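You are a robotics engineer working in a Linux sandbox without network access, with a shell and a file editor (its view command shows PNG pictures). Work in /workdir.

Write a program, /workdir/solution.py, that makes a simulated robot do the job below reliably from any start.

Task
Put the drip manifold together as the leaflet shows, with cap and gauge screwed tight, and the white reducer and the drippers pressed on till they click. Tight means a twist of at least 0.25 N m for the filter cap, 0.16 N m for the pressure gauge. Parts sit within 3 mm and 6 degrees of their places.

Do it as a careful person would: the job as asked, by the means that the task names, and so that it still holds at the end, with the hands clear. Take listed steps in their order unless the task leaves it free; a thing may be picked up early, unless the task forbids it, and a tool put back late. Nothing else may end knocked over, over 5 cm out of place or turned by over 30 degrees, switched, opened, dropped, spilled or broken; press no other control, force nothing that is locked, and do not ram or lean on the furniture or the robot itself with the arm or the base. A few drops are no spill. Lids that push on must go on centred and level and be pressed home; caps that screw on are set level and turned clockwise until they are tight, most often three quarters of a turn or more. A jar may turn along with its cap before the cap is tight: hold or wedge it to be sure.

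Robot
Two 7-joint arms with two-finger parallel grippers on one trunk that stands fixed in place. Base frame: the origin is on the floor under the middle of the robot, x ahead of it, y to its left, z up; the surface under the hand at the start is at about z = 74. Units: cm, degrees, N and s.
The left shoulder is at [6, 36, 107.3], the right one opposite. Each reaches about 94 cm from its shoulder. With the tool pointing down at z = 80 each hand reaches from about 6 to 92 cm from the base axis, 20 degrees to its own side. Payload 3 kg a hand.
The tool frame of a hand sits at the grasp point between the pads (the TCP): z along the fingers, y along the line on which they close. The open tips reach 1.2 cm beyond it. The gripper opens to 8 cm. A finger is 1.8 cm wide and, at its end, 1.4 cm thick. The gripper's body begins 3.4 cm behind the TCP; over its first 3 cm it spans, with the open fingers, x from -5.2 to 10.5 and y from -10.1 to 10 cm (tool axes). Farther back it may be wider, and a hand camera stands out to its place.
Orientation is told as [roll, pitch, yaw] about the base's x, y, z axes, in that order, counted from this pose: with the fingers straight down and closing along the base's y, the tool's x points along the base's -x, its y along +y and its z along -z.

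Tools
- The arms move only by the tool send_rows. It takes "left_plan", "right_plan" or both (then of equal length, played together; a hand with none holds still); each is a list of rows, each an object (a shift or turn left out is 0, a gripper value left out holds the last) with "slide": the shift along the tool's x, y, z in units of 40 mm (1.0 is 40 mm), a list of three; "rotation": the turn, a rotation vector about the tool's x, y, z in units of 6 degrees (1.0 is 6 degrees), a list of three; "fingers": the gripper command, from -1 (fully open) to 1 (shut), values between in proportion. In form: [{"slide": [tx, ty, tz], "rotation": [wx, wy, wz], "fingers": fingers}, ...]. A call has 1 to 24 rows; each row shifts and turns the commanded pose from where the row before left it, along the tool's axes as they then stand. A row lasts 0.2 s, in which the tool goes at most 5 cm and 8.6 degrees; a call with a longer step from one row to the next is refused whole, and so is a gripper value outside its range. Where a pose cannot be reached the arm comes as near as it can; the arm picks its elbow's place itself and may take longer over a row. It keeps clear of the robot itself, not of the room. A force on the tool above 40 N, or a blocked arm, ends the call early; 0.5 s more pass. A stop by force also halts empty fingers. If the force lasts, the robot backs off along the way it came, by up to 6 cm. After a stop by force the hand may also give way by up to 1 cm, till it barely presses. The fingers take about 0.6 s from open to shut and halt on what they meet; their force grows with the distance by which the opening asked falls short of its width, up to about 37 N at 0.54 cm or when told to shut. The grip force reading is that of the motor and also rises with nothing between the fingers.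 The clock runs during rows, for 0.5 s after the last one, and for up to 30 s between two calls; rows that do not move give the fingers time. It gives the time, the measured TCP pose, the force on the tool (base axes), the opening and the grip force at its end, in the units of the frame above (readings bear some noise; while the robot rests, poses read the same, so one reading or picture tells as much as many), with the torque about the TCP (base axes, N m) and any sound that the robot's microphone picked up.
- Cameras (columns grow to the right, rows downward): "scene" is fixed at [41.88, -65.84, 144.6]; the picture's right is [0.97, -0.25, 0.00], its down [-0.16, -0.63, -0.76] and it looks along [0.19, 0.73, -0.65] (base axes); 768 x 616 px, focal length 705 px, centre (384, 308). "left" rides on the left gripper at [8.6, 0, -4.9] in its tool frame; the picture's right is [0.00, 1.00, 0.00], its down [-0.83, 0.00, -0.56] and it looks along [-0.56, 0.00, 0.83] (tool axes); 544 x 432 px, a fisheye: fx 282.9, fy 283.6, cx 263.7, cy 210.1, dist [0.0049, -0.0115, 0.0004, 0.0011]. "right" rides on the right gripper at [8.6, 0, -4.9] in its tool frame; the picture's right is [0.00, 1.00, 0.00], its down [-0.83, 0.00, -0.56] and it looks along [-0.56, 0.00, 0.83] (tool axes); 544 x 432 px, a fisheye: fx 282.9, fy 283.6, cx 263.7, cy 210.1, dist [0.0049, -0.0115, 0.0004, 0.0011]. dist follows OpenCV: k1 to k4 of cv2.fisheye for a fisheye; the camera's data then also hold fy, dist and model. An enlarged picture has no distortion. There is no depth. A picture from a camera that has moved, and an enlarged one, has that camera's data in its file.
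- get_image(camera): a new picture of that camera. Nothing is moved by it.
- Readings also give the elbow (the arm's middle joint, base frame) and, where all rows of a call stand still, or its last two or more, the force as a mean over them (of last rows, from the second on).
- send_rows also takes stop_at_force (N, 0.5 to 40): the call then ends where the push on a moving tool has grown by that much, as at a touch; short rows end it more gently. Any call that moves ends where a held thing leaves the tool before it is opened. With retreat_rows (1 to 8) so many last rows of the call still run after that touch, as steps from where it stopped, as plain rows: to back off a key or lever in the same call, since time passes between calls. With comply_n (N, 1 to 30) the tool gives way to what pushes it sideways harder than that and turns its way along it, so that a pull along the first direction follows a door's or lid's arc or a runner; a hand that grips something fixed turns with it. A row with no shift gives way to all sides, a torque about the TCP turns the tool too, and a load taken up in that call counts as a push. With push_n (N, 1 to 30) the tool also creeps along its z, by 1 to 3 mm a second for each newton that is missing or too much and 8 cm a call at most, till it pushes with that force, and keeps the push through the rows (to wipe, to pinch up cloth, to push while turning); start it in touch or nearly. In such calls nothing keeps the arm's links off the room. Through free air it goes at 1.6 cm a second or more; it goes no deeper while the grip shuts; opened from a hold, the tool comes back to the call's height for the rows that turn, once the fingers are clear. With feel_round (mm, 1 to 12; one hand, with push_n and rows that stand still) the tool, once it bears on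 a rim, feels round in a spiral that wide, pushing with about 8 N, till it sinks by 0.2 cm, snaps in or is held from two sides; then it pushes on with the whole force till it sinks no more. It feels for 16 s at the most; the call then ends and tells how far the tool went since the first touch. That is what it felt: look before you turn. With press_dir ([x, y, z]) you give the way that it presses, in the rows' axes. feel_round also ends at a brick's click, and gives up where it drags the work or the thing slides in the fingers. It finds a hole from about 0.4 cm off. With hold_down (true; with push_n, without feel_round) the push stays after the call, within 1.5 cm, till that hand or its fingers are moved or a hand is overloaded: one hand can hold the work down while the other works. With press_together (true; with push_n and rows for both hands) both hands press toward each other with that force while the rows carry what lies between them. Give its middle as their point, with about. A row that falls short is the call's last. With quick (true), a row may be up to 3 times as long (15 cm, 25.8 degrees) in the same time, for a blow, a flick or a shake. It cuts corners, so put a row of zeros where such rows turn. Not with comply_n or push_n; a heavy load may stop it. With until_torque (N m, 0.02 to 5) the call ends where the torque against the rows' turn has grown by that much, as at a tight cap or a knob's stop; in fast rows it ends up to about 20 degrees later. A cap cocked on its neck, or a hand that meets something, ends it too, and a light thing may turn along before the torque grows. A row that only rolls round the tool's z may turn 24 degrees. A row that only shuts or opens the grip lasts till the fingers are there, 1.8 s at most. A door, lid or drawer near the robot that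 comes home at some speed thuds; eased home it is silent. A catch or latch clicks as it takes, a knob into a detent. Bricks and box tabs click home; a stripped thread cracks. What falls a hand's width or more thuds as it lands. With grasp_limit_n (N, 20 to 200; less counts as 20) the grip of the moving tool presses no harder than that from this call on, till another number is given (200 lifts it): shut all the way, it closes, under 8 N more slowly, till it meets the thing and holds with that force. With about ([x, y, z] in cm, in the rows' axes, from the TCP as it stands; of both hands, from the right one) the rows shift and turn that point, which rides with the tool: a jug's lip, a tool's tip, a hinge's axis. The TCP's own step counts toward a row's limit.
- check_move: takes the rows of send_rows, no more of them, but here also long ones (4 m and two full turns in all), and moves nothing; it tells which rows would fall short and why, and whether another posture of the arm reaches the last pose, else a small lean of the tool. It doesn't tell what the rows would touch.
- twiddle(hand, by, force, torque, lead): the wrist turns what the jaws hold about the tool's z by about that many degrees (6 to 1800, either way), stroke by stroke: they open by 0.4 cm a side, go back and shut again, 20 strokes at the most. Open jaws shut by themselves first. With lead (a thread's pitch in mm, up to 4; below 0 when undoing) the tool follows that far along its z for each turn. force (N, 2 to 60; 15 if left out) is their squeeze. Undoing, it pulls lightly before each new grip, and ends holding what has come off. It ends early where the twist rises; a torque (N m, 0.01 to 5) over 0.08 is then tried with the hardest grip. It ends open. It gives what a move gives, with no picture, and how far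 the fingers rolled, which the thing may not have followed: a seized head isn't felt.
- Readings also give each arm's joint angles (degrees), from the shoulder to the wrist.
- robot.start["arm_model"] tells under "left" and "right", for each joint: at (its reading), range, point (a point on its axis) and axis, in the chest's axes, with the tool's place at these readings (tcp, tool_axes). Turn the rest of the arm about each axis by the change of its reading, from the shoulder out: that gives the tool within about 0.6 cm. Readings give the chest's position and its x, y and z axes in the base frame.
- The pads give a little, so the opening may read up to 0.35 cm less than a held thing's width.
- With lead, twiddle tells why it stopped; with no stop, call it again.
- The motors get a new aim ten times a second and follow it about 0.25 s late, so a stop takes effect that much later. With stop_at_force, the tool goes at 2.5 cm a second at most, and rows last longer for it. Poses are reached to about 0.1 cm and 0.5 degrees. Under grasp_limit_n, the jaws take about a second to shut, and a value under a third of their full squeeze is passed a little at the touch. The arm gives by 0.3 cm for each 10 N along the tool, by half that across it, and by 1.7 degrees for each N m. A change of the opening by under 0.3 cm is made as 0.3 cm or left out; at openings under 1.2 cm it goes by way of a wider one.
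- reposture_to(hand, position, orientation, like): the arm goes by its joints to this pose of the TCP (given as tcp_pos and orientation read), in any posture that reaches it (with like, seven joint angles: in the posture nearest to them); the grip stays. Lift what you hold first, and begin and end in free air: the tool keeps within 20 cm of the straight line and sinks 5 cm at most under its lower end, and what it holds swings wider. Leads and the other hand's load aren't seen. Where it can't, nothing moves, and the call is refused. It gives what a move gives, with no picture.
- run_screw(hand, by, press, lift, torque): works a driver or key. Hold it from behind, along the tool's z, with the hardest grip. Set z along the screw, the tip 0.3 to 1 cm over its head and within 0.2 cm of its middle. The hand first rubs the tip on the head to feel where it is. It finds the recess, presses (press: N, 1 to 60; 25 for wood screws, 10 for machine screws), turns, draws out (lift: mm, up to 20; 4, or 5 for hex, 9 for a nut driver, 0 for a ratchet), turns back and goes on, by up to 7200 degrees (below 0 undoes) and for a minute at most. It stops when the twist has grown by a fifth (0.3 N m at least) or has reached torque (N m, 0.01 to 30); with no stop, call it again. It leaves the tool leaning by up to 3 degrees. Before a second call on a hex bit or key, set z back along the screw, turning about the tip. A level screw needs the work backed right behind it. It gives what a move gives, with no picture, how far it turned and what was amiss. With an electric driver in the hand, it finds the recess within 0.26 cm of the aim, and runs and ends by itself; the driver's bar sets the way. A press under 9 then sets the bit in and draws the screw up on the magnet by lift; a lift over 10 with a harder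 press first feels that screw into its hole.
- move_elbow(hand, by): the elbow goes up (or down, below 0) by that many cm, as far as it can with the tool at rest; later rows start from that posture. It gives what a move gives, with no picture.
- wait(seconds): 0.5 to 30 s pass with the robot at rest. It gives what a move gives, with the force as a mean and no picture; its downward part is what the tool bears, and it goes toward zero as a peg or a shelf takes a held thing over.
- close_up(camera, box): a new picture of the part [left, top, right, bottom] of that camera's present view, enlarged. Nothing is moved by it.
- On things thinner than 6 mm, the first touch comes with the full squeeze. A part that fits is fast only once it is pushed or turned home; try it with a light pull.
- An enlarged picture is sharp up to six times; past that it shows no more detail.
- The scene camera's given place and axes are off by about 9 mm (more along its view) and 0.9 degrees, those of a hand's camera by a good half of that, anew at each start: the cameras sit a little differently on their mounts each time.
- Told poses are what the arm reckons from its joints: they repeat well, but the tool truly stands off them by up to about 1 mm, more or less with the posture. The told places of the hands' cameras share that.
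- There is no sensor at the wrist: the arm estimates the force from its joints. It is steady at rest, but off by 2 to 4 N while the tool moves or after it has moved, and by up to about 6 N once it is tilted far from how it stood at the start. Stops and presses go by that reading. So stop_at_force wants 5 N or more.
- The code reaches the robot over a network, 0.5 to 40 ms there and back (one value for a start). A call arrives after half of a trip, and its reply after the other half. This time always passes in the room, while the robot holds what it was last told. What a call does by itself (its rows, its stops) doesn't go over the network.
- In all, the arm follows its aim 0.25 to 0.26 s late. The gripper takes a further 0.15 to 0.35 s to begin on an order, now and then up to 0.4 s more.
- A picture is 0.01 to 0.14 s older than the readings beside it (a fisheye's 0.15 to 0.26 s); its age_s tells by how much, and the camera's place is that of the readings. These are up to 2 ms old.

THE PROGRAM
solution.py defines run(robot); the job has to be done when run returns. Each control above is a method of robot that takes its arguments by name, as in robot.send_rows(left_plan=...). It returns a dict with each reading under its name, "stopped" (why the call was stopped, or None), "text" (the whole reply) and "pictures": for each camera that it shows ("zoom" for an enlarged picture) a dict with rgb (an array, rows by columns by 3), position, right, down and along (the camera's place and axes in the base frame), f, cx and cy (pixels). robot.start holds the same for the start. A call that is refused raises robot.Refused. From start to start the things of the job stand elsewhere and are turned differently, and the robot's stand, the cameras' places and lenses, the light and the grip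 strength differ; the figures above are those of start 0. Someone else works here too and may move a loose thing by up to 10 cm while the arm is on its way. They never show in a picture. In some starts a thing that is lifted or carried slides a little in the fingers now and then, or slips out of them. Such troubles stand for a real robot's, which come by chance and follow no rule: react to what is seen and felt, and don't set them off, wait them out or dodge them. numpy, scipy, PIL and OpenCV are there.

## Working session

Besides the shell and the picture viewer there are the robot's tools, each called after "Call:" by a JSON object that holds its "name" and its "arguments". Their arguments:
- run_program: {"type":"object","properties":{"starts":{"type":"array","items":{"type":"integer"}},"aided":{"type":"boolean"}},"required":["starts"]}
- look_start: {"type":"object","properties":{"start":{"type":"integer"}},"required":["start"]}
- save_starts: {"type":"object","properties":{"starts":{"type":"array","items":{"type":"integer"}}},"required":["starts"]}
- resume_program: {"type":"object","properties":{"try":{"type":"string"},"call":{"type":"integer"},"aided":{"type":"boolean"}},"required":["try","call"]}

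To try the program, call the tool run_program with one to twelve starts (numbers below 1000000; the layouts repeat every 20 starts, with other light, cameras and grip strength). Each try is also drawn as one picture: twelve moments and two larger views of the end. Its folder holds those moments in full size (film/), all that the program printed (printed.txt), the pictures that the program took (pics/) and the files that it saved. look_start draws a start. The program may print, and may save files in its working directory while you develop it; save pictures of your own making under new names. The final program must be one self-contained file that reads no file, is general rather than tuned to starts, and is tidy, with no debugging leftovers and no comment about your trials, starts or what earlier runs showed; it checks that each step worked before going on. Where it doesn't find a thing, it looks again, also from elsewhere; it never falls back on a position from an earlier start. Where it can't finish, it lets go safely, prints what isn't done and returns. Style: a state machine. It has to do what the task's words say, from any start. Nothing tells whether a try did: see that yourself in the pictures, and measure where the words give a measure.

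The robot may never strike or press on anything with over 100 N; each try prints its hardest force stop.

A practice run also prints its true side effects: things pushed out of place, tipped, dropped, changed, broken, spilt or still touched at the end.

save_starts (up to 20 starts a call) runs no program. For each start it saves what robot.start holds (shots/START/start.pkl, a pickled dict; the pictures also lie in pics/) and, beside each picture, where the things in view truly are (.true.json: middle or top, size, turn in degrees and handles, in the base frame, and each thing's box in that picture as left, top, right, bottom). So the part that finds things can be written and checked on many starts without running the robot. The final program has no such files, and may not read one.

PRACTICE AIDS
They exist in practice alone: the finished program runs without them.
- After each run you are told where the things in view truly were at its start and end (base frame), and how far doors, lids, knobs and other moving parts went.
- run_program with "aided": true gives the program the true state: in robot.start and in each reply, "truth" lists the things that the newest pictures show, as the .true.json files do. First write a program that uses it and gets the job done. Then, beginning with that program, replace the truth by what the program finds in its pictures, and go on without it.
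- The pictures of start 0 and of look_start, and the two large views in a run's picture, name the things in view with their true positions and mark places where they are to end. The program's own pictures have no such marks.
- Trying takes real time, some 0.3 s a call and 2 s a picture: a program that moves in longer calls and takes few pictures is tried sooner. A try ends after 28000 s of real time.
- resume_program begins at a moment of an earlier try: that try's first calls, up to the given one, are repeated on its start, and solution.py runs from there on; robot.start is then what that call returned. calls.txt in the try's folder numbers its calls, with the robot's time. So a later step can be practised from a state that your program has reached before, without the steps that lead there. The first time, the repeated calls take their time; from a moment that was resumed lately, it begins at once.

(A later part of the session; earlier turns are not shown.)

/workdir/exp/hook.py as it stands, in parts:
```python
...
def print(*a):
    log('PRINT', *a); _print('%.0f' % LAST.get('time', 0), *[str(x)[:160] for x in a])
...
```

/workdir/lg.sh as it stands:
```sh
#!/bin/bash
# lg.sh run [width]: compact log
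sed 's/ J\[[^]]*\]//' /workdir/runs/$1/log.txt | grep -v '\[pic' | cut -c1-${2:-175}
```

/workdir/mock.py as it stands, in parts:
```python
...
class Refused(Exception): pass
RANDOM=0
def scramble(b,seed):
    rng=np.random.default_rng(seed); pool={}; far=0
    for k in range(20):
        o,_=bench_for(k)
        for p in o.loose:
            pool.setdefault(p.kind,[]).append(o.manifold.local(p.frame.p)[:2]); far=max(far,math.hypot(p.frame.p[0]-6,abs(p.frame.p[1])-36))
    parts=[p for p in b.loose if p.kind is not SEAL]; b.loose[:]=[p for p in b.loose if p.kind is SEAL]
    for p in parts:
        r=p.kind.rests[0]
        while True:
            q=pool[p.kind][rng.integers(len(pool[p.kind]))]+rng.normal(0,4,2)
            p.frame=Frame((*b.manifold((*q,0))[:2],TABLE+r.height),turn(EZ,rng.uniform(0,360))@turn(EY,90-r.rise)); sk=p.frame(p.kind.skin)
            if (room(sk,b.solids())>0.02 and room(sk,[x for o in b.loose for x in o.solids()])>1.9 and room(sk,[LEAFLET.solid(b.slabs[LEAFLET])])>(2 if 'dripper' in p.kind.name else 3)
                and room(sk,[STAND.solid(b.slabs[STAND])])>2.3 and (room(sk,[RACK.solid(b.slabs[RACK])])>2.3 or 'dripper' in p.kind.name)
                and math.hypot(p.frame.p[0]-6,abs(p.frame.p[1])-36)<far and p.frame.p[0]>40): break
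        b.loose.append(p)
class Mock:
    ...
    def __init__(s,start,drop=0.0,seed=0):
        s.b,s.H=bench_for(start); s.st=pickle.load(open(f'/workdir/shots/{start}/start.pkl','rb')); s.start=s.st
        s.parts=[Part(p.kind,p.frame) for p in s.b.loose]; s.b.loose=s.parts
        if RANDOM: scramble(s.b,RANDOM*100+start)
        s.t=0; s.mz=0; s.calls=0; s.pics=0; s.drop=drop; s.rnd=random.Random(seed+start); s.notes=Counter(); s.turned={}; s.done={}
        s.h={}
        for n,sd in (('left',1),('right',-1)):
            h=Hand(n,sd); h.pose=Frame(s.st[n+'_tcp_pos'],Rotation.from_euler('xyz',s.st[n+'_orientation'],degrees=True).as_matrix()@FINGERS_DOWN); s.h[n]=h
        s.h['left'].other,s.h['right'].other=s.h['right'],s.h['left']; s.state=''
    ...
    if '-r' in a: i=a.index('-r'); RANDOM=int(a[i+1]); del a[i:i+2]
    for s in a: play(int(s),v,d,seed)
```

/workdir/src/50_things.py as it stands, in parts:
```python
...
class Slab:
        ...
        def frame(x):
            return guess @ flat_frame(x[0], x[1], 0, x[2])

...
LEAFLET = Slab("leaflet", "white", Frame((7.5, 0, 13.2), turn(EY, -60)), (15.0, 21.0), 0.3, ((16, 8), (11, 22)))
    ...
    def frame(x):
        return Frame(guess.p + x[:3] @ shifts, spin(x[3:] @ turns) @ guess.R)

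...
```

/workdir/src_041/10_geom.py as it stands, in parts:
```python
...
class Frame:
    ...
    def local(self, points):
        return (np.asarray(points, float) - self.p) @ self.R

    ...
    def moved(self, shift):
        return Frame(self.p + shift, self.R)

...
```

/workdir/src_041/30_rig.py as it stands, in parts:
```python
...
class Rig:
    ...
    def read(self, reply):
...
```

```bash
cd /workdir && export OMP_NUM_THREADS=1 && grep -n "def room" -A12 src/10_geom.py && sed -i 's/\[LEAFLET.solid(b.slabs\[LEAFLET\])\])>/[LEAFLET.solid(b.slabs[LEAFLET])],9)>/' mock.py && (nohup python3 mock.py -r 1 0 2 4 6 8 10 12 14 16 18 > m_a.txt 2>&1 &) ; (nohup python3 mock.py -r 1 1 3 5 7 9 11 13 15 17 19 > m_b.txt 2>&1 &); sleep 240; cut -c1-420 m_a.txt m_b.txt
```

```text
148:def room(points, solids, ample=3.0):
149-    """How far the points stay from the solids, if that is less than ample."""
150-    points = np.atleast_2d(points)
151-    low, high = points.min(0).tolist(), points.max(0).tolist()
152-    bounds = [max(max(a - d, c - b) for a, b, c, d in zip(low, high, solid.low, solid.high)) for solid in solids]
153-    for i in np.argsort(bounds):
154-        if bounds[i] > max(ample, 0):
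155-            break
156-        near = points[points[:, 2] < solids[i].high[2] + max(ample, 0)]
157-        ample = min(ample, float(solids[i].distance(near).min(initial=ample)))
158-    return ample
159-
160-
0 done 11 robot 876 calls 396 pics 90 cpu 64 gre:Sl13 fil:Bl1 sea:Sl0 sea:Bl0 cap:Bl2/t0n29 <the cap resists with 0.45 N m> gau:Bl4/t0n10 <the gauge resists with 0.45 N m> red:Sl1 red:Hr0 red:Hr1 red:Hr1 gre:Hl2 gre:Hl2 yel:Hr3 yel:Sl0 yel:Hr1 <The manifold is put together.> {'SET_DOWN:hand hits': 1, 'CHECK:hand hits': 1}
2 done 11 robot 937 calls 420 pics 96 cpu 27 fil:Bl1 sea:Sl0 sea:Bl0 cap:Bl2/t0n29 <the cap resists with 0.45 N m> gau:Bl4/t0n11 <the gauge resists with 0.45 N m> red:Sl1 red:Hl0 red:Hl4 red:Sr6 red:Hl1 gre:Hl4 gre:Sr0 gre:Hl1 yel:Sr0 yel:Hl1 yel:Sl3 yel:Hl1 <The manifold is put together.> {'CHECK:hand hits': 1}
4 done 11 robot 885 calls 395 pics 87 cpu 12 fil:Bl2 sea:Sl0 sea:Bl0 cap:Bl10/t-24n23 <the cap resists with 0.45 N m> gau:Bl4/t0n11 <the gauge resists with 0.45 N m> red:Sl1 red:Hr0 red:Hr3 red:Hl1 gre:Hl1 gre:Sr5 gre:Hl1 yel:Hl2 yel:Hl3 <The manifold is put together.> {'CHECK:hand hits': 1}
6 done 11 robot 870 calls 391 pics 90 cpu 28 fil:Bl5/t-8n1 sea:Sl0 sea:Bl0 cap:Bl2/t0n29 <the cap resists with 0.45 N m> gau:Bl4/t0n11 <the gauge resists with 0.45 N m> red:Sl1 red:Hr0 red:Hr3 red:Hl1 gre:Hr7/t-16n1 gre:Sr5 gre:Hl1 yel:Hr9/t-8n1 yel:Sr3 yel:Hl1 <The manifold is put together.> {'CHECK:hand hits': 1}
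8 done 11 robot 864 calls 388 pics 90 cpu 12 fil:Bl1 sea:Sl0 sea:Bl0 cap:Bl2/t0n29 <the cap resists with 0.45 N m> gau:Bl4/t0n11 <the gauge resists with 0.45 N m> red:Hl2 red:Hr7/t-16n1 red:Sr2 red:Hl1 gre:Sr0 gre:Hl1 gre:Sr2 gre:Hl1 yel:Hl1 yel:Hr9/t-16n1 <The manifold is put together.> {'CHECK:hand hits': 1}
10 done 11 robot 883 calls 398 pics 93 cpu 21 fil:Bl1 sea:Sl0 sea:Bl0 cap:Bl2/t0n29 <the cap resists with 0.45 N m> gau:Bl4/t0n11 <the gauge resists with 0.45 N m> red:Sl1 red:Hr0 red:Hr1 red:Hl1 gre:Sl3 gre:Hl1 gre:Sr5 gre:Hl1 yel:Hr7/t-8n1 yel:Sr2 yel:Hr1 <The manifold is put together.> {'CHECK:hand hits': 1}
12 done 11 robot 782 calls 356 pics 81 cpu 10 fil:Bl1 sea:Sl0 sea:Bl0 cap:Bl2/t0n29 <the cap resists with 0.45 N m> gau:Bl4/t0n10 <the gauge resists with 0.45 N m> red:Hl3/t-8n1 red:Hl2 red:Hl1 gre:Hl1 gre:Hl6/t-8n1 yel:Hl1 yel:Hr3 <The manifold is put together.> {'CHECK:hand hits': 1}
14 done 11 robot 903 calls 408 pics 93 cpu 22 fil:Bl1 sea:Sl0 sea:Bl0 cap:Sl9 cap:Bl2/t0n29 <the cap resists with 0.45 N m> gau:Bl4/t0n10 <the gauge resists with 0.45 N m> red:Sl1 red:Hr0 red:Hr1 red:Hr1 gre:Hl2 gre:Hr2 yel:Sr4 yel:Hr3 yel:Sr4 yel:Hl1 <The manifold is put together.> {'CHECK:hand hits': 1}
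16 done 11 robot 815 calls 371 pics 87 cpu 11 fil:Bl1 sea:Sl0 sea:Bl0 cap:Bl2/t0n29 <the cap resists with 0.45 N m> gau:Bl4/t0n11 <the gauge resists with 0.45 N m> red:Sl1 red:Hr0 red:Hr1 red:Hr1 gre:Hl1 gre:Hr2 yel:Hl4 yel:Sr2 yel:Hr1 <The manifold is put together.> {'CHECK:hand hits': 1}
18 done 11 robot 851 calls 382 pics 87 cpu 11 fil:Bl1 sea:Sl0 sea:Bl0 cap:Bl2/t0n29 <the cap resists with 0.45 N m> gau:Br4/t0n11 <the gauge resists with 0.45 N m> red:Hl0 red:Hl2 red:Hl2 gre:Sr0 gre:Hl1 gre:Sr0 gre:Hl1 yel:Hl2 yel:Hr7/t-8n1 <The manifold is put together.> {'CHECK:hand hits': 1}
1 done 11 robot 831 calls 376 pics 87 cpu 11 fil:Bl1 sea:Sl0 sea:Bl0 cap:Bl2/t0n29 <the cap resists with 0.45 N m> gau:Bl4/t0n11 <the gauge resists with 0.45 N m> red:Hr0 red:Hr1 red:Hr1 gre:Hr1 gre:Hl1 yel:Sr2 yel:Hl1 yel:Sl3 yel:Hl1 <The manifold is put together.> {'CHECK:hand hits': 1}
3 done 11 robot 845 calls 386 pics 90 cpu 11 fil:Bl1 sea:Sl0 sea:Bl0 cap:Bl2/t0n29 <the cap resists with 0.45 N m> gau:Br4/t0n11 <the gauge resists with 0.45 N m> red:Hr0 red:Hl2 red:Sl3 red:Hl1 gre:Sr0 gre:Hl1 gre:Hr8/t-8n1 yel:Hl1 yel:Sr2 yel:Hl1 <The manifold is put together.> {'CHECK:hand hits': 1}
5 done 11 robot 1091 calls 493 pics 99 cpu 19 fil:Bl3 sea:Sl0 sea:Bl1 cap:Sl5 cap:Bl3/t0n28 <the cap resists with 0.45 N m> gau:Sl1 gau:Br10/t-16n6 <the gauge resists with 0.45 N m> red:Sl3 red:Hr0 red:Hr12/t-24n1 red:Sr2 red:Hl1 gre:Sr0 gre:Hl3 gre:Hr7/t-8n1 yel:Hl8/t-8n1 yel:Sr8 yel:Hl1 <The manifold is put together.> {'CHECK:hand hits': 1}
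7 done 11 robot 873 calls 397 pics 93 cpu 13 fil:Bl2 sea:Sl0 sea:Bl0 cap:Bl2/t0n29 <the cap resists with 0.45 N m> gau:Bl4/t0n11 <the gauge resists with 0.45 N m> red:Sl2 red:Hr0 red:Sl2 red:Hl2 red:Sl2 red:Hl1 gre:Hr9/t-16n1 gre:Hr2 yel:Hr7/t-8n1 yel:Sl3 yel:Hl1 <The manifold is put together.> {'CHECK:hand hits': 1}
9 done 11 robot 950 calls 414 pics 96 cpu 169 red:Sr12 fil:Bl2 sea:Sl0 sea:Br0 cap:Br2/t0n29 <the cap resists with 0.45 N m> gau:Br8/t-16n11 <the gauge resists with 0.45 N m> red:Hl1 red:Hl2 red:Hl2 gre:Sr0 gre:Hl1 gre:Sr5 gre:Hl1 yel:Sr2 yel:Hl1 yel:Sr5 yel:Hl1 <The manifold is put together.> {'PICK:hand hits': 8, 'CHECK:hand hits': 1}
11 done 11 robot 874 calls 389 pics 87 cpu 12 fil:Bl1 sea:Sl0 sea:Bl0 cap:Bl5/t-8n29 <the cap resists with 0.45 N m> gau:Br4/t0n10 <the gauge resists with 0.45 N m> red:Hl2 red:Hl2 red:Hr1 gre:Sr2 gre:Hl1 gre:Sl4 gre:Hl1 yel:Hl1 yel:Hr3 <The manifold is put together.> {'CHECK:hand hits': 1}
```

```bash
cd /workdir && export OMP_NUM_THREADS=1 && cut -c1-420 m_b.txt | tail -4; (nohup sh -c 'for r in 2 3 4 5 6; do python3 mock.py -r $r 15 5 3 9 14 0 6 4 12 11 17 7 | sed "s/^/r$r /"; done' > m_c.txt 2>&1 &); ./lg.sh 042_start434 200 | awk '$1>985 && $1<1155' | grep -v "found \(seal\|filter\|yellow\)" | head -70; echo; ./lg.sh 042_start424 200 | awk '$1>1150 && $1<1245' | grep -v "found \(seal\|filter\|yellow\)" | head -60
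```

```text
7 done 11 robot 873 calls 397 pics 93 cpu 13 fil:Bl2 sea:Sl0 sea:Bl0 cap:Bl2/t0n29 <the cap resists with 0.45 N m> gau:Bl4/t0n11 <the gauge resists with 0.45 N m> red:Sl2 red:Hr0 red:Sl2 red:Hl2 red:Sl2 red:Hl1 gre:Hr9/t-16n1 gre:Hr2 yel:Hr7/t-8n1 yel:Sl3 yel:Hl1 <The manifold is put together.> {'CHECK:hand hits': 1}
9 done 11 robot 950 calls 414 pics 96 cpu 169 red:Sr12 fil:Bl2 sea:Sl0 sea:Br0 cap:Br2/t0n29 <the cap resists with 0.45 N m> gau:Br8/t-16n11 <the gauge resists with 0.45 N m> red:Hl1 red:Hl2 red:Hl2 gre:Sr0 gre:Hl1 gre:Sr5 gre:Hl1 yel:Sr2 yel:Hl1 yel:Sr5 yel:Hl1 <The manifold is put together.> {'PICK:hand hits': 8, 'CHECK:hand hits': 1}
11 done 11 robot 874 calls 389 pics 87 cpu 12 fil:Bl1 sea:Sl0 sea:Bl0 cap:Bl5/t-8n29 <the cap resists with 0.45 N m> gau:Br4/t0n10 <the gauge resists with 0.45 N m> red:Hl2 red:Hl2 red:Hr1 gre:Sr2 gre:Hl1 gre:Sl4 gre:Hl1 yel:Hl1 yel:Hr3 <The manifold is put together.> {'CHECK:hand hits': 1}
13 done 11 robot 837 calls 381 pics 87 cpu 11 fil:Bl1 sea:Sl0 sea:Bl0 cap:Bl2/t0n29 <the cap resists with 0.45 N m> gau:Br4/t0n10 <the gauge resists with 0.45 N m> red:Hr0 red:Hr2 red:Sl3 red:Hl1 gre:Hr6/t-8n1 gre:Hr1 yel:Hr3 yel:Sl2 yel:Hl1 <The manifold is put together.> {'CHECK:hand hits': 1}
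 985.7 == RECOVER green dripper
 991.9 move R [ 63.1  -50.03  97.96] y0 t0 F[-0.1  0.3  0.1] M[0.05 0.18 0.09] w7.96  
 991.9 == SURVEY green dripper
1003.5 == MAP green dripper
1003.5   found green dripper 0.90 [82.49 16.44 74.96] [ 0.97  0.25 -0.01]
1003.5 == CHOOSE green dripper
1003.5 chosen green dripper SET_DOWN left c23.4 [82.56 13.88 76.82] y23 t10 l-15 w8.00 span2.03 
1003.5 == LOOK green dripper
1039.5 move L [82.18 16.16 86.85] y-134 t15 F[-0.1  2.3  1. ] M[-0.36 -0.23 -0.04] w7.97  
1039.5   found green dripper 1.00 [82.33 16.48 74.93] [ 0.97  0.24 -0.01]
1039.5 sharpen 0.99 [ 0.01 -0.01 -0.04] turn 0.5 [82.34 16.47 74.89] [ 0.97  0.24 -0.01]
1039.5 planned None
1039.5 PRINT trouble in LOOK: the left hand can't get at the green dripper
1039.5 == RECOVER green dripper
1077.7 move L [62.99 49.98 98.01] y0 t0 F[-2.   1.4  0.9] M[-0.19 -0.46  0.  ] w7.97  
1077.7 == CHOOSE green dripper
1077.7 PRINT trouble in CHOOSE: no hand can get at the green dripper
1077.7 PRINT DROP 112 gre LOST 92s sb5.0 true [array([ 8.39, 15.3 ,  1.04])] found [(0.9, array([ 8.47, 15.24,  1.  ]), -0.01)]
1077.7 == CHOOSE yellow dripper
1077.7 chosen yellow dripper HAND_OVER left c3.5 [ 60.53 -15.68  75.4 ] y-78 t0 l0 w2.78 span0.78 seat right t0 c2.4 n1
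1077.7 == LOOK yellow dripper
1113.7 move L [ 60.39 -17.72  87.03] y-135 t15 F[1.4 1.  0.8] M[-0.29 -0.07  0.08] w7.97  OFF 0.20 0.6
1113.7 sharpen 1.00 [ 0.   -0.01 -0.03] turn 0.9 [ 60.86 -17.3   74.99] [ 0.22 -0.98 -0.01]
1113.7 planned yellow dripper HAND_OVER left c3.5 [ 60.49 -15.62  75.4 ] y-77 t0 l0 w2.78 span0.78 seat right t0 c2.4 n1
1113.7 == PICK yellow dripper
1117.3 move L [ 60.44 -15.65  78.86] y-77 t-0 F[-2.2 -0.5  1.5] M[-0.03 -0.5   0.09] w2.78  
1117.3 sharpen 1.00 [ 0.03 -0.05 -0.06] turn 0.7 [ 60.89 -17.35  74.94] [ 0.22 -0.98  0.  ]
1118.4 move L [ 60.51 -15.67  78.21] y-77 t-0 F[2.  1.6 1.1] M[-0.24 -0.05  0.  ] w2.78  
1121.0 feel L [ 60.5  -15.68  75.44] y-77 t-0 F[-1.9  1.4  0.7] M[-0.14 -0.44  0.05] w2.78 short 0.04 
1122.0 grip 0.0 L [ 60.49 -15.69  75.45] y-77 t-0 F[-1.9  1.4  0.9] M[-0.14 -0.42  0.04] w0.67
1124.2 move L [ 60.52 -15.63  78.92] y-77 t-0 F[1.  2.  0.9] M[-0.36 -0.09 -0.06] w0.67  
1129.3 move L [74.69 16.7  88.96] y39 t-6 F[-1.   2.5 -0.5] M[-0.43 -0.38 -0.03] w0.67  
1133.8 == RECOVER yellow dripper
1139.1 move L [63.   50.03 97.92] y0 t0 F[-0.7  1.1  0.4] M[-0.3  -0.32 -0.08] w8.00  
1139.1 == SURVEY yellow dripper
1150.6 == MAP yellow dripper
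1150.6 == CHOOSE yellow dripper
1150.6 PRINT trouble in CHOOSE: no hand can get at the yellow dripper
1150.6 PRINT DROP 123 yel LOST 17s sb4.0 true [array([ 7.29, 20.43,  1.06])] found [(0.96, array([ 7.33, 20.37,  1.09]), 0.01)]

1152.0 == RECOVER green dripper
1157.7 move R [ 62.88 -49.97  97.87] y-0 t-0 F[-2.   3.  -1.8] M[-0.26 -0.27  0.29] w7.98  OFF 0.18 0.3
1157.7 == SURVEY green dripper
1169.3 == MAP green dripper
1169.3   found green dripper 1.00 [80.31  7.28 75.01] [0.52 0.85 0.  ]
1169.3 == CHOOSE green dripper
1169.3 chosen filter SET_DOWN left c5.3 [82.04  9.96 79.9 ] y20 t-2 l-0 w7.22 span2.69 
1169.3 == LOOK green dripper
1205.3 move L [81.37 10.92 88.9 ] y-138 t15 F[0.9 0.2 1.3] M[-0.14  0.35  0.1 ] w7.96  
1205.3   found green dripper 0.80 [80.34  7.35 74.98] [0.64 0.77 0.  ]
1205.3 sharpen 0.98 [-0.02 -0.04 -0.04] turn 0.1 [81.69 11.24 76.97] [0. 0. 1.]
1205.3 planned filter SET_DOWN left c5.4 [82.09 10.01 79.87] y20 t-2 l-0 w7.22 span2.69 
1205.3 == PICK green dripper
1212.4 move L [82.12 10.06 83.25] y20 t-2 F[1.4 0.5 2.4] M[-0.13  0.14  0.14] w7.25  
1212.4 sharpen 0.98 [ 0.19  0.1  -0.03] turn 0.1 [81.87 11.34 76.94] [0. 0. 1.]
1213.6 move L [82.25 10.17 82.72] y20 t-2 F[0.6 0.  2.8] M[-0.33  0.29  0.18] w7.25  
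1216.1 feel L [82.22 10.12 79.84] y20 t-2 F[2.2 3.7 3.2] M[-0.51  0.33  0.31] w7.25 short 0.07 
1227.0 grip 0.0 L [82.24 10.1  80.01] y20 t-2 F[0.7 2.5 4.5] M[-0.4   0.24  0.08] w2.70
1229.1 move L [82.26 10.11 83.35] y20 t-2 F[1.6 1.5 1.3] M[-0.28  0.16 -0.11] w2.70  
1229.1 == SET_DOWN green dripper
1234.3 move L [58.92  8.99 81.59] y20 t-2 F[2.7 0.7 3.9] M[-0.18  0.47  0.16] w2.70  
1236.6 feel L [58.98  9.06 80.08] y21 t-2 F[ 0.8 -0.3  2.3] M[-0.29  0.27  0.34] w2.70 short 0.11 
1238.6 grip 4.2 L [58.98  9.05 80.09] y21 t-2 F[ 0.7 -0.1  2.6] M[-0.31  0.26  0.34] w4.21
1240.7 move L [58.98  9.08 84.59] y21 t-2 F[1.3 1.9 1.7] M[-0.2   0.21  0.01] w4.21  
1240.7 == CHOOSE green dripper
1240.7 PRINT trouble in CHOOSE: no hand can get at the green dripper
1240.7 PRINT DROP 136 gre LOST 89s sb4.5 true [array([ 6.4 , 11.17,  1.02])] found [(1.0, array([ 6.3 , 11.06,  1.03]), 0.0)]
```

```bash
cd /workdir && ./lg.sh 042_start440 200 | awk '$1>1197 && $1<1410' | grep -v "found \(seal\|filter\)" | cut -c1-150 | head -70; grep -n "40 N\|above 40" runs/042_start440/log.txt | cut -c1-250
```

```text
1201.4 move L [74.57 -6.15 85.95] y-92 t-17 F[-0.8  1.4  0.4] M[-0.36 -0.04 -0.05] w3.78  
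1206.1 == RECOVER yellow dripper
1212.2 move L [62.95 49.98 98.03] y0 t0 F[0.1 0.2 0.4] M[-0.07  0.08 -0.1 ] w8.00  
1214.5 untwist L [62.99 50.   97.98] y0 t0 F[-1.   1.1  0.3] M[-0.19  0.03 -0.15] w8.00
1214.5 == SURVEY yellow dripper
1226.3 == MAP yellow dripper
1226.3 == CHOOSE yellow dripper
1226.3 == SEARCH yellow dripper
1235.6 move R [78.78 -6.32 85.49] y54 t-15 F[1.2 0.9 0.8] M[-0.21  0.18 -0.13] w8.00  
1235.6   found yellow dripper 0.68 [71.34 -8.42 75.04] [ 0.8  -0.5   0.32]
1235.6 == CHOOSE yellow dripper
1235.6 chosen yellow dripper SET_DOWN right c15.3 [71.34 -8.56 76.71] y93 t-3 l18 w5.75 span3.00 
1235.6 == LOOK yellow dripper
1268.5 move R [71.4  -8.01 87.  ] y83 t15 F[0.  2.1 0.1] M[-0.21 -0.09  0.02] w8.00  
1268.5   found yellow dripper 0.95 [71.26 -8.44 75.03] [-0.87  0.5  -0.04]
1268.5 sharpen 0.98 [ 0.01 -0.02 -0.01] turn 0.5 [71.27 -8.46 75.02] [-0.86  0.5  -0.03]
1268.5 planned yellow dripper SET_DOWN right c19.6 [69.69 -8.71 76.88] y95 t-2 l16 w8.00 span3.45 
1268.5 == PICK yellow dripper
1301.6 move R [69.72 -8.74 80.39] y95 t-1 F[ 0.9  0.1 -1. ] M[-0.01  0.03  0.19] w8.00  
1301.6 sharpen 1.00 [-0.01 -0.07 -0.03] turn 1.1 [71.25 -8.53 74.99] [-0.86  0.5  -0.01]
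1302.8 move R [69.64 -8.83 79.77] y95 t-1 F[ 0.4  0.6 -1.1] M[-0.14  0.02  0.1 ] w8.00  
1305.4 feel R [69.65 -8.79 76.91] y95 t-1 F[ 0.7  0.4 -1.5] M[-0.03  0.14  0.13] w8.00 short 0.04 
1311.6 grip 0.0 R [69.68 -8.77 77.03] y95 t-1 F[1.5 0.4 2.5] M[-0.02  0.11  0.07] w0.06
1314.1 grip 8.0 R [69.66 -8.78 77.04] y95 t-1 F[ 1.2  0.5 -1. ] M[-0.04  0.11  0.08] w8.00
1314.1 PRINT trouble in PICK: the fingers missed the yellow dripper
1314.1 == RECOVER yellow dripper
1320.2 move R [ 62.95 -50.05  98.03] y0 t0 F[ 0.5 -0.3 -1.8] M[ 0.03 -0.03  0.04] w8.00  
1320.2 == SURVEY yellow dripper
1332.0 == MAP yellow dripper
1332.0 == CHOOSE yellow dripper
1332.0 == SEARCH yellow dripper
1341.9 move R [78.91 -6.42 85.52] y54 t-15 F[1.4 1.6 0.2] M[-0.2   0.19 -0.05] w8.00  OFF 0.16 0.3
1346.2 move R [ 63.05 -50.03  98.01] y0 t-0 F[ 0.3 -0.1 -0.7] M[-0.06  0.1   0.07] w8.00  
1352.3 move L [81.94 14.13 91.66] y-137 t15 F[-0.5  3.1  1. ] M[-0.3  -0.08 -0.06] w8.00  
1355.0 move L [79.65 25.86 86.98] y-127 t15 F[-0.2  0.1  1.7] M[-0.14  0.07 -0.23] w8.00  
1360.6 move L [63.03 50.01 97.93] y-0 t0 F[-0.6  0.6  0.4] M[-0.13  0.05 -0.14] w8.00  
1364.0 move R [ 77.35 -21.1   86.95] y-48 t15 F[ 0.5 -0.5 -1. ] M[-0.02  0.01  0.04] w8.00  
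1366.9 move R [73.39 -8.02 86.94] y-37 t15 F[ 1.2 -1.  -1.5] M[ 0.03  0.02 -0.02] w8.00  
1371.4 move R [ 62.99 -50.04  97.89] y-0 t0 F[-0.7  1.3 -0.5] M[-0.11 -0.08  0.04] w8.00  
1375.2 move L [65.54  7.04 86.9 ] y-26 t15 F[-0.5  1.5  0.5] M[-0.19  0.19 -0.05] w8.00  
1379.4 move L [63.06 50.03 97.89] y-0 t0 F[ 0.2  1.  -0.6] M[-0.16  0.15  0.03] w8.00  
1382.9 move R [ 86.44 -23.51  85.59] y9 t-15 F[ 1.1  0.3 -0.8] M[-0.2   0.09 -0.15] w8.00  
1386.6 move R [ 63.04 -50.01  98.08] y0 t-0 F[-0.3 -0.3 -0.6] M[-0.01  0.    0.02] w8.00  
1389.6 move L [82.67 39.04 90.68] y2 t0 F[-0.3  2.4  2. ] M[-0.45  0.04 -0.12] w8.00  
1392.8 move L [62.96 49.96 97.97] y0 t0 F[1.1 1.5 0.4] M[-0.19  0.2  -0.08] w8.00  
1395.6 move R [ 60.5  -32.73  86.97] y3 t15 F[ 1.5 -0.9 -1.7] M[0.01 0.19 0.09] w8.00  
1398.5 move R [ 63.04 -50.04  97.96] y-0 t0 F[-0.1  0.4 -1.3] M[-0.07  0.03 -0.04] w8.00  
1401.0 move L [58.57 45.32 86.92] y10 t15 F[ 0.5  0.9 -0.9] M[-0.24  0.34 -0.15] w8.00  
1401.0 PRINT trouble in SEARCH: the yellow dripper is not to be found
1401.0 PRINT DROP 137 yel LOST 195s sb5.0 true [array([ 38.85, -36.9 ,   1.02]), array([-2.79, -9.7 ,  1.02])] found []
1405.2 move L [63.05 50.01 97.93] y0 t1 F[-0.5  0.8  0. ] M[-0.23 -0.04 -0.21] w8.00  
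1408.6 PRINT Not fitted: filter, seal
647: 940.9 move L [72.98  3.45 81.22] y-90 t5 F[3.  1.5 0.4] M[-0.35 -0.19 -0.15] w1.89 J[  0  64  42  70 -48  64 -42] stopped in row 4 (left hand): the force on the tool passed its limit at 40 N (the readings are from after the stop); the commanded 
648: 940.9 PRINT trouble in PICK: stopped in row 4 (left hand): the force on the tool passed its limit at 40 N (the readings are from after the stop); the commanded pose is now the measured one
```

```bash
cd /workdir && for r in 441:1020:1217 426:560:728 426:1350:1537 438:560:787 459:710:895 424:810:983; do IFS=: read a b c <<< "$r"; echo "=== $a"; ./lg.sh 042_start$a 170 | awk -v b=$b -v c=$c '$1>b && $1<=c' | grep "PRINT\|chosen\|planned\|== SEARCH" ; done
```

```text
=== 441
1033.0 chosen red dripper SET_DOWN left c20.8 [81.09 21.92 77.33] y-34 t6 l21 w8.00 span2.60 
1068.3 planned red dripper SET_DOWN left c22.3 [80.43 21.59 76.87] y-35 t7 l18 w6.76 span2.26 
1114.2 PRINT trouble in PICK: the fingers missed the red dripper
1131.3 chosen filter SET_DOWN left c3.0 [78.59 23.1  79.21] y-137 t0 l0 w4.10 span2.70 
1169.2 planned filter SET_DOWN left c1.6 [78.53 23.12 79.14] y-143 t0 l0 w4.08 span2.68 
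1193.4 chosen red dripper SET_DOWN left c8.6 [81.8  20.86 75.88] y-170 t29 l7 w3.04 span2.00 
1205.4 planned red dripper SET_DOWN left c9.8 [81.92 20.88 75.89] y-170 t29 l7 w3.06 span2.02 
=== 426
 585.7 chosen reducer SET_DOWN right c13.1 [83.5  -2.69 77.07] y-17 t-7 l18 w8.00 span7.41 
 619.9 planned reducer SET_DOWN right c13.1 [83.51 -2.71 77.06] y-17 t-7 l18 w8.00 span7.41 
 660.0 PRINT trouble in PICK: the reducer slipped out of the fingers
 678.4 chosen reducer SET_DOWN right c19.6 [83.91 -2.57 77.03] y-21 t-5 l22 w6.05 span5.00 
 712.5 planned reducer SET_DOWN right c20.0 [83.87 -2.66 77.03] y-21 t-5 l22 w6.06 span5.00 
=== 426
1378.8 chosen green dripper SET_DOWN left c24.0 [80.09 -2.06 77.14] y-13 t-9 l-20 w7.22 span3.82 
1415.3 planned green dripper SET_DOWN left c23.1 [80.14 -2.06 77.17] y-13 t-9 l-20 w7.25 span3.80 
1463.7 PRINT trouble in PICK: the fingers missed the green dripper
1482.1 chosen green dripper SET_DOWN right c15.5 [80.3  -4.07 76.58] y4 t0 l18 w5.01 span3.90 
1515.8 planned green dripper SET_DOWN right c16.0 [80.39 -3.97 76.62] y3 t0 l19 w4.87 span3.89 
=== 438
 576.3 chosen green dripper SET_DOWN right c25.2 [80.19 -0.11 77.11] y175 t27 l-17 w8.00 span3.48 
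 612.5 planned green dripper SET_DOWN right c26.4 [80.35 -0.55 76.91] y174 t28 l-16 w7.50 span2.90 
 634.9 PRINT trouble in PICK: the fingers met something on the way to the green dripper
 644.9 chosen green dripper SET_DOWN left c26.5 [80.3  -0.54 76.91] y174 t28 l-16 w7.57 span2.90 
 681.1 planned green dripper SET_DOWN left c27.0 [80.31 -0.57 76.96] y174 t28 l-16 w7.72 span2.90 
 719.8 PRINT trouble in PICK: the fingers missed the green dripper
 740.9 chosen green dripper SET_DOWN right c9.5 [76.77 -6.84 75.45] y10 t-0 l0 w8.00 span2.42 
 760.8 planned green dripper SET_DOWN right c12.3 [76.85 -6.75 75.62] y9 t-1 l2 w8.00 span2.41 
 786.7 PRINT DROP 55 gre OK 230s sb2.0 true [array([11.05, 12.38,  1.  ])] found [(0.99, array([10.98, 12.36,  1.  ]), -0.01)]
=== 459
 733.4 chosen red dripper SET_DOWN left c8.4 [80.52  2.4  75.58] y-22 t-14 l-1 w5.01 span2.53 
 767.1 planned red dripper SET_DOWN left c9.3 [80.44  2.51 75.5 ] y-22 t-12 l-0 w4.69 span2.13 
 793.9 PRINT trouble in PICK: the fingers missed the red dripper
 813.3 chosen red dripper SET_DOWN right c11.7 [79.84 -2.62 76.19] y172 t18 l-9 w5.93 span3.92 
 849.5 planned red dripper SET_DOWN right c12.1 [79.54 -3.44 75.99] y158 t19 l3 w8.00 span3.91 
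=== 424
 835.3 chosen green dripper SET_DOWN right c10.1 [86.18 -6.21 75.56] y171 t29 l-0 w2.78 span1.66 
 860.4 planned green dripper SET_DOWN right c11.0 [86.28 -6.22 75.56] y171 t29 l-0 w2.78 span1.67 
 872.6 PRINT trouble in PICK: the fingers missed the green dripper
 894.3 chosen green dripper SET_DOWN left c19.0 [85.74  2.56 75.81] y162 t28 l-4 w5.46 span3.92 
 932.5 planned green dripper SET_DOWN left c24.5 [86.87  3.21 76.47] y169 t36 l-10 w8.00 span3.94 
```

```bash
cd /workdir && ./lg.sh 042_start440 200 | awk '$1>880 && $1<950' | grep -v "found \(seal\|filter\)" | cut -c1-170 | head -40; cut -c1-330 m_c.txt | sed 's/<the [a-z]* resists[^>]*>//g'
```

```text
 883.8 move R [ 63.   -50.02  98.24] y-0 t-0 F[ 0.3 -1.  -1.2] M[0.05 0.02 0.07] w8.00  OFF 0.24 0.1
 883.8 == SURVEY green dripper
 895.6 == MAP green dripper
 895.6   found yellow dripper 0.95 [ 63.85 -10.75  75.  ] [0.67 0.74 0.  ]
 895.6   found yellow dripper 0.83 [68.19 -8.09 75.06] [-0.85  0.53 -0.04]
 895.6   found green dripper 0.80 [73.37  3.64 79.38] [0.07 1.   0.01]
 895.6 == CHOOSE green dripper
 895.6 chosen green dripper SET_DOWN left c6.7 [72.62  3.32 79.88] y-91 t4 l-0 w4.79 span2.06 
 895.6 == LOOK green dripper
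 921.4 move L [73.11  3.23 91.46] y-116 t15 F[ 0.1  1.9 -0.1] M[-0.3   0.19 -0.16] w7.94  
 921.4   found yellow dripper 1.00 [ 63.61 -10.94  75.01] [-0.65 -0.76 -0.  ]
 921.4   found green dripper 0.86 [73.06  3.54 79.31] [-0.02  1.    0.  ]
 921.4   found yellow dripper 0.81 [67.97 -8.27 75.02] [-0.8   0.61  0.01]
 921.4 sharpen 1.00 [0.07 0.03 0.07] turn 0.7 [73.13  3.58 79.38] [-0.01  1.    0.  ]
 921.4 planned green dripper SET_DOWN left c6.0 [72.29  3.25 79.83] y-90 t5 l0 w4.22 span2.01 
 921.4 == PICK green dripper
 929.8 grip 4.2 L [73.11  3.23 91.46] y-116 t15 F[ 0.1  1.8 -0.1] M[-0.29  0.19 -0.15] w4.46
 932.3 move L [72.32  3.25 83.37] y-90 t5 F[0.  0.7 1.7] M[ 0.    0.04 -0.1 ] w4.15  
 932.3 sharpen 0.96 [0.02 0.06 0.08] turn 0.1 [73.14  3.64 79.46] [-0.01  1.   -0.  ]
 933.6 move L [72.29  3.28 82.78] y-90 t5 F[-0.1  1.6  1.2] M[-0.12  0.16 -0.06] w4.15  
 936.1 feel L [72.32  3.36 79.85] y-90 t5 F[-0.5  0.8  0.6] M[-0.06  0.12 -0.05] w4.15 short 0.05 
 939.6 grip 0.0 L [72.93  3.38 80.1 ] y-90 t5 F[18.7 -2.4 -0.3] M[-0.28 -0.19 -0.28] w1.92
 940.9 move L [72.98  3.45 81.22] y-90 t5 F[3.  1.5 0.4] M[-0.35 -0.19 -0.15] w1.89 stopped in row 4 (left hand): the force on the tool passed its limit at 40 N (the read
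 940.9 PRINT trouble in PICK: stopped in row 4 (left hand): the force on the tool passed its limit at 40 N (the readings are from after the stop); the commanded pose is n
 940.9 == RECOVER green dripper
 941.7 grip 0.0 L [72.98  3.45 81.18] y-90 t5 F[2.7 1.8 0.5] M[-0.35 -0.2  -0.15] w1.89
 947.6 move L [63.07 50.06 97.84] y-0 t0 F[-0.9  1.3 -0.2] M[-0.1   0.04 -0.26] w1.89  OFF 0.18 0.4
 947.6 PRINT DROP 91 gre OK 70s sb1.0 true [array([-0.88,  2.37,  5.45])] found [(0.8, array([-0.71,  2.41,  5.43]), 0.01)]
```

```bash
cd /workdir && export OMP_NUM_THREADS=1 && python3 - <<'E'
s=open('mock.py').read()
s=s.replace("""        if RANDOM: scramble""","""        if AT:
            d=np.array([*(np.array(AT)-s.b.manifold.p[:2]),0]); s.b.manifold=s.b.manifold.moved(d); s.b.slabs={k:f.moved(d) for k,f in s.b.slabs.items()}
            for p in s.parts: p.frame=p.frame.moved(d)
        if RANDOM: scramble""").replace("RANDOM=0\n","RANDOM=0; AT=None\n").replace("    for s in a: play","    if '-a' in a: i=a.index('-a'); AT=eval(a[i+1]); del a[i:i+2]\n    for s in a: play")
open('mock.py','w').write(s)
E
for at in 79,1.2 79,-3.8 79,-18.8 74,6.2 69,-23.8 64,-8.8 79,6.2 79,-23.8; do echo -n "$at: "; timeout 200 python3 mock.py -r 7 -a $at 8 | sed 's/<the [a-z]* resists[^>]*>//g' | cut -c1-420; done;  cut -c1-330 m_c.txt | sed 's/<the [a-z]* resists[^>]*>//g'
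```

```text
79,1.2: 8 done 11 robot 904 calls 408 pics 93 cpu 41 fil:Bl1 sea:Sl0 sea:Bl0 cap:Bl2/t0n29  gau:Bl4/t0n10  red:Sl1 red:Hr0 red:Hl11/t-24n1 red:Sl3 red:Hr3 gre:Hl6/t-8n1 gre:Sr7 gre:Hr2 yel:Hr7/t-16n1 yel:Sr2 yel:Hl4 <The manifold is put together.> {'CHECK:hand hits': 1}
79,-3.8: 8 done 11 robot 900 calls 402 pics 93 cpu 32 fil:Bl1 sea:Sl0 sea:Bl0 cap:Bl2/t0n29  gau:Bl6/t0n11  red:Sl1 red:Hr0 red:Hl8/t-16n1 red:Sl5 red:Hl2 gre:Hl5/t-8n1 gre:Sr6 gre:Hl4 yel:Hl7/t-8n1 yel:Sr2 yel:Hl3 <The manifold is put together.> {'CHECK:hand hits': 1}
79,-18.8: 8 done 11 robot 1012 calls 456 pics 93 cpu 39 fil:Bl7/t-16n1 sea:Sl0 sea:Br1 cap:Bl8/t-16n10  gau:Br5/t0n10  red:Hl6/t-16n1 red:Hl3 red:Sr3 red:Hl1 gre:Sr0 gre:Hl1 gre:Sr5 gre:Hl1 yel:Hl2 yel:Sr2 yel:Hl3 <The manifold is put together.> {'PRESS:hand hits': 1, 'CHECK:hand hits': 1}
74,6.2: 8 done 11 robot 886 calls 401 pics 93 cpu 37 fil:Bl1 sea:Sl0 sea:Bl0 cap:Bl2/t0n29  gau:Bl4/t0n11  red:Sl1 red:Hr0 red:Hl9/t-16n1 red:Sl3 red:Hr2 gre:Hl4/t-8n1 gre:Sr5 gre:Hr2 yel:Hr1 yel:Sr2 yel:Hr1 <The manifold is put together.> {'CHECK:hand hits': 1}
69,-23.8: 8 done 11 robot 946 calls 424 pics 96 cpu 19 fil:Bl1 sea:Sl0 sea:Br0 cap:Bl2/t0n29  gau:Br4/t0n10  red:Hl0 red:Hl2 red:Sl4 red:Hl1 gre:Sr0 gre:Hl1 gre:Sr5 gre:Hl1 yel:Sr2 yel:Hl1 yel:Sr2 yel:Hl2 <The manifold is put together.> {'CHECK:hand hits': 1}
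64,-8.8: 8 done 11 robot 886 calls 400 pics 93 cpu 20 fil:Bl1 sea:Sl0 sea:Bl0 cap:Bl2/t0n29  gau:Br4/t0n11  red:Hl0 red:Sr2 red:Hr1 red:Sl4 red:Hl1 gre:Hr2 gre:Sr5 gre:Hl1 yel:Hl1 yel:Sr2 yel:Hr1 <The manifold is put together.> {'CHECK:hand hits': 1, 'PICK:hand hits': 1}
79,6.2: 8 done 11 robot 919 calls 414 pics 98 cpu 51 fil:Bl1 sea:Sl0 sea:Bl0 cap:Bl2/t0n29  gau:Bl4/t0n11  red:Sl1 red:Hr0 red:Sl0 red:Hr3 red:Sl4 red:Hr3 gre:Hl8/t-16n1 gre:Sr9 gre:Hr2 yel:Hr5/t-8n1 yel:Sr2 yel:Hr3 <The manifold is put together.> {'CHECK:hand hits': 1, 'SET_DOWN:hand hits': 1}
79,-23.8: 8 done 11 robot 1031 calls 466 pics 93 cpu 43 fil:Bl10/t-24n1 sea:Sl0 sea:Br0 cap:Bl11/t-24n8  gau:Br4/t0n11  red:Hl4/t-8n1 red:Hl2 red:Sr3 red:Hl1 gre:Sr0 gre:Hl1 gre:Sr5 gre:Hl1 yel:Hl2 yel:Sr2 yel:Hl3 <The manifold is put together.> {'CHECK:hand hits': 1}
```

```bash
cd /workdir && export OMP_NUM_THREADS=1 && (nohup sh -c 'for r in 8 9 10; do python3 mock.py -r $r 15 5 3 9 14 0 6 4 12 11 17 7 | sed -u "s/^/r$r /"; done' > m_d.txt 2>&1 &); sleep 570; cat m_b.txt m_c.txt m_d.txt | sed 's/<the [a-z]* resists[^>]*>//g' | grep -v "done 11.*put together.> {'CHECK:hand hits': 1}" | cut -c1-600; cat m_a.txt m_b.txt m_c.txt m_d.txt | wc -l
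```

```text
9 done 11 robot 950 calls 414 pics 96 cpu 169 red:Sr12 fil:Bl2 sea:Sl0 sea:Br0 cap:Br2/t0n29  gau:Br8/t-16n11  red:Hl1 red:Hl2 red:Hl2 gre:Sr0 gre:Hl1 gre:Sr5 gre:Hl1 yel:Sr2 yel:Hl1 yel:Sr5 yel:Hl1 <The manifold is put together.> {'PICK:hand hits': 8, 'CHECK:hand hits': 1}
r8 15 done 11 robot 961 calls 431 pics 95 cpu 84 fil:Bl5/t-8n1 sea:Sl0 sea:Bl2 cap:Bl6/t-8n14  gau:Sl0 gau:Br6/t0n11  red:Hr1 red:Hl5/t-8n1 red:Hl1 gre:Hl3 gre:Sr0 gre:Hl1 yel:Sr0 yel:Hl3 yel:Sr20 <trouble in SET_DOWN: there is no room to set the yellow dripper down> yel:Hl1 <The manifold is put together.> {'CHECK:hand hits': 1, 'SET_DOWN:hand hits': 1}
r8 9 done 11 robot 1019 calls 455 pics 99 cpu 40 gre:Sr5 fil:Bl2 sea:Sl0 sea:Br0 cap:Bl6/t-8n21  gau:Br4/t0n10  red:Hr0 red:Sr2 red:Hl2 red:Sr5 red:Hl1 gre:Hl1 gre:Sr0 gre:Hl1 yel:Sr0 yel:Hl1 yel:Sr8 yel:Hl3 <The manifold is put together.> {'CHECK:hand hits': 1, 'PICK:hand hits': 7}
r8 0 done 11 robot 887 calls 404 pics 93 cpu 15 fil:Bl1 sea:Sl0 sea:Bl0 cap:Bl2/t0n29  gau:Bl4/t0n10  red:Sl1 red:Hr0 red:Sr2 red:Hr1 red:Sl2 red:Hr1 gre:Hl2 gre:Hr2 yel:Hr5 yel:Sr5 yel:Hr1 <The manifold is put together.> {'CHECK:hand hits': 1, 'PICK:hand hits': 1}
r8 6 done 11 robot 854 calls 386 pics 90 cpu 15 fil:Bl1 sea:Sl0 sea:Bl0 cap:Bl2/t0n29  gau:Bl4/t0n11  red:Sl4 red:Hr1 red:Hl4 red:Sl2 red:Hl1 gre:Hr7/t-16n1 gre:Hr2 yel:Hl6/t-8n1 yel:Sr2 yel:Hl1 <The manifold is put together.> {'PICK:hand hits': 18, 'CHECK:hand hits': 1}
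r8 4 done 11 robot 861 calls 389 pics 90 cpu 28 fil:Bl1 sea:Sl0 sea:Bl0 cap:Bl2/t0n29  gau:Bl4/t0n11  red:Sl4 red:Hr1 red:Hr3 red:Hr2 gre:Sl2 gre:Hl1 gre:Sr4 gre:Hl1 yel:Hl2 yel:Hr3 <The manifold is put together.> {'PICK:hand hits': 18, 'CHECK:hand hits': 1}
r9 5 done 11 robot 974 calls 450 pics 90 cpu 21 fil:Bl4/t-8n1 sea:Sl0 sea:Bl1 cap:Bl3/t0n28  gau:Br10/t-16n6  red:Sl1 red:Hr0 red:Hl6/t-8n1 red:Hl2 gre:Sr0 gre:Hl3 gre:Hr7/t-8n1 yel:Hl10/t-8n1 yel:Sr5 yel:Hl3 <The manifold is put together.> {'CHECK:hand hits': 1, 'PICK:hand hits': 8}
39
```

```bash
cd /workdir && ps aux | grep "mock.py" | grep -v grep | cut -c1-200; wc -l m_c.txt m_d.txt; cut -c1-60 m_d.txt
```

```text
agent    12435  0.0  0.1   5260  4148 ?        S    02:09   0:00 sh -c for r in 2 3 4 5 6; do python3 mock.py -r $r 15 5 3 9 14 0 6 4 12 11 17 7 | sed "s/^/r$r /"; done
agent    12614  0.0  0.1   5260  4108 ?        S    02:14   0:00 sh -c for r in 8 9 10; do python3 mock.py -r $r 15 5 3 9 14 0 6 4 12 11 17 7 | sed -u "s/^/r$r /"; done
   0 m_c.txt
  20 m_d.txt
  20 total
r8 15 done 11 robot 961 calls 431 pics 95 cpu 84 fil:Bl5/t-8
r8 5 done 11 robot 1049 calls 479 pics 96 cpu 22 fil:Bl6/t-8
r8 3 done 11 robot 1014 calls 445 pics 99 cpu 39 fil:Bl1 sea
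r8 9 done 11 robot 1019 calls 455 pics 99 cpu 40 gre:Sr5 fil
r8 14 done 11 robot 809 calls 367 pics 84 cpu 10 fil:Bl1 sea
r8 0 done 11 robot 887 calls 404 pics 93 cpu 15 fil:Bl1 sea:
r8 6 done 11 robot 854 calls 386 pics 90 cpu 15 fil:Bl1 sea:
r8 4 done 11 robot 861 calls 389 pics 90 cpu 28 fil:Bl1 sea:
r8 12 done 11 robot 883 calls 399 pics 90 cpu 33 fil:Bl1 sea
r8 11 done 11 robot 878 calls 396 pics 90 cpu 29 fil:Bl1 sea
r8 17 done 11 robot 830 calls 377 pics 87 cpu 18 fil:Bl1 sea
r8 7 done 11 robot 844 calls 380 pics 87 cpu 11 fil:Bl1 sea:
r9 15 done 11 robot 1012 calls 447 pics 99 cpu 30 fil:Bl5/t-
r9 5 done 11 robot 974 calls 450 pics 90 cpu 21 fil:Bl4/t-8n
r9 3 done 11 robot 897 calls 402 pics 93 cpu 46 fil:Bl1 sea:
r9 9 done 11 robot 949 calls 428 pics 96 cpu 26 fil:Br1 sea:
r9 14 done 11 robot 944 calls 423 pics 96 cpu 33 fil:Bl1 sea
r9 0 done 11 robot 949 calls 427 pics 90 cpu 20 fil:Bl1 sea:
r9 6 done 11 robot 907 calls 406 pics 93 cpu 32 fil:Bl1 sea:
r9 4 done 11 robot 913 calls 407 pics 93 cpu 25 fil:Bl1 sea:
```

```bash
cd /workdir && export OMP_NUM_THREADS=1 && kill 12435; kill 12443; sleep 2; cat m_c.txt | sed 's/<the [a-z]* resists[^>]*>//g' | cut -c1-700
```

```text
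r2 15 done 11 robot 1042 calls 461 pics 102 cpu 36 fil:Bl5/t-8n1 sea:Sl0 sea:Bl2 cap:Bl10/t-24n16  gau:Br6/t0n11  red:Sl1 red:Hr1 red:Sr1 red:Hl5/t-8n1 red:Sr2 red:Hl1 gre:Sr0 gre:Hl2 gre:Sr5 gre:Hl1 yel:Sr0 yel:Hl3 yel:Sr0 yel:Hl1 <The manifold is put together.> {'CHECK:hand hits': 1}
```

```bash
cd /workdir && export OMP_NUM_THREADS=1 && timeout 150 python3 -u mock.py -v -r 2 5 > v/r2_5.txt 2>&1; grep -v " move \| feel \| grip \|found\|sharpen\|stroke" v/r2_5.txt | cut -c1-200 | tail -30; python3 - <<'E'
import mock
from mock import *
mock.RANDOM=2
M=Mock(5)
print(M.b.manifold.p, M.b.manifold.local(M.b.slabs[LEAFLET].p))
for p in M.parts: print(p.kind.name,p.frame.p,M.b.manifold.local(p.frame.p),p.frame.axis)
E
```

```text
0 == SURVEY filter
10 == CALIBRATE filter
10 manifold 0.90 [79.042 -8.828 73.968]
21 calibrated 18 0 [79.042 -8.828 73.968] [ 8.6   0.   -4.86] 0.01
36 calibrated 18 0 [79.042 -8.828 73.968] [ 8.6   0.   -4.86] 0.01
36 == MAP filter
36 == CHOOSE filter
[79.042 -8.828 73.968] [12.192 11.666  0.   ]
seal [67.966 27.203 76.226] [-11.055  36.038   2.258] [-0.  0.  1.]
cap [76.946 50.211 75.94 ] [-2.061 59.041  1.972] [0. 0. 1.]
gauge [68.547  9.189 75.6  ] [-10.485  18.024   1.632] [0. 0. 1.]
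green dripper [ 84.406 -40.273  75.   ] [  5.346 -31.448   1.032] [ 0.62  -0.785  0.   ]
red dripper [62.546 -6.261 75.   ] [-16.494   2.577   1.032] [0.43  0.903 0.   ]
yellow dripper [ 62.778 -35.109  75.   ] [-16.28  -26.271   1.032] [ 0.01 -1.    0.  ]
green dripper [ 72.66  -38.341  75.   ] [ -6.399 -29.509   1.032] [ 0.942 -0.337  0.   ]
red dripper [86.204 -2.462 75.   ] [7.166 6.362 1.032] [-0.039 -0.999  0.   ]
yellow dripper [ 61.103 -16.819  75.   ] [-17.944  -7.98    1.032] [-0.99   0.143  0.   ]
filter [59.959 10.633 77.01 ] [-19.072  19.472   3.042] [0. 0. 1.]
reducer [56.721 14.874 75.45 ] [-22.307  23.715   1.482] [-0.72  -0.692 -0.044]
```

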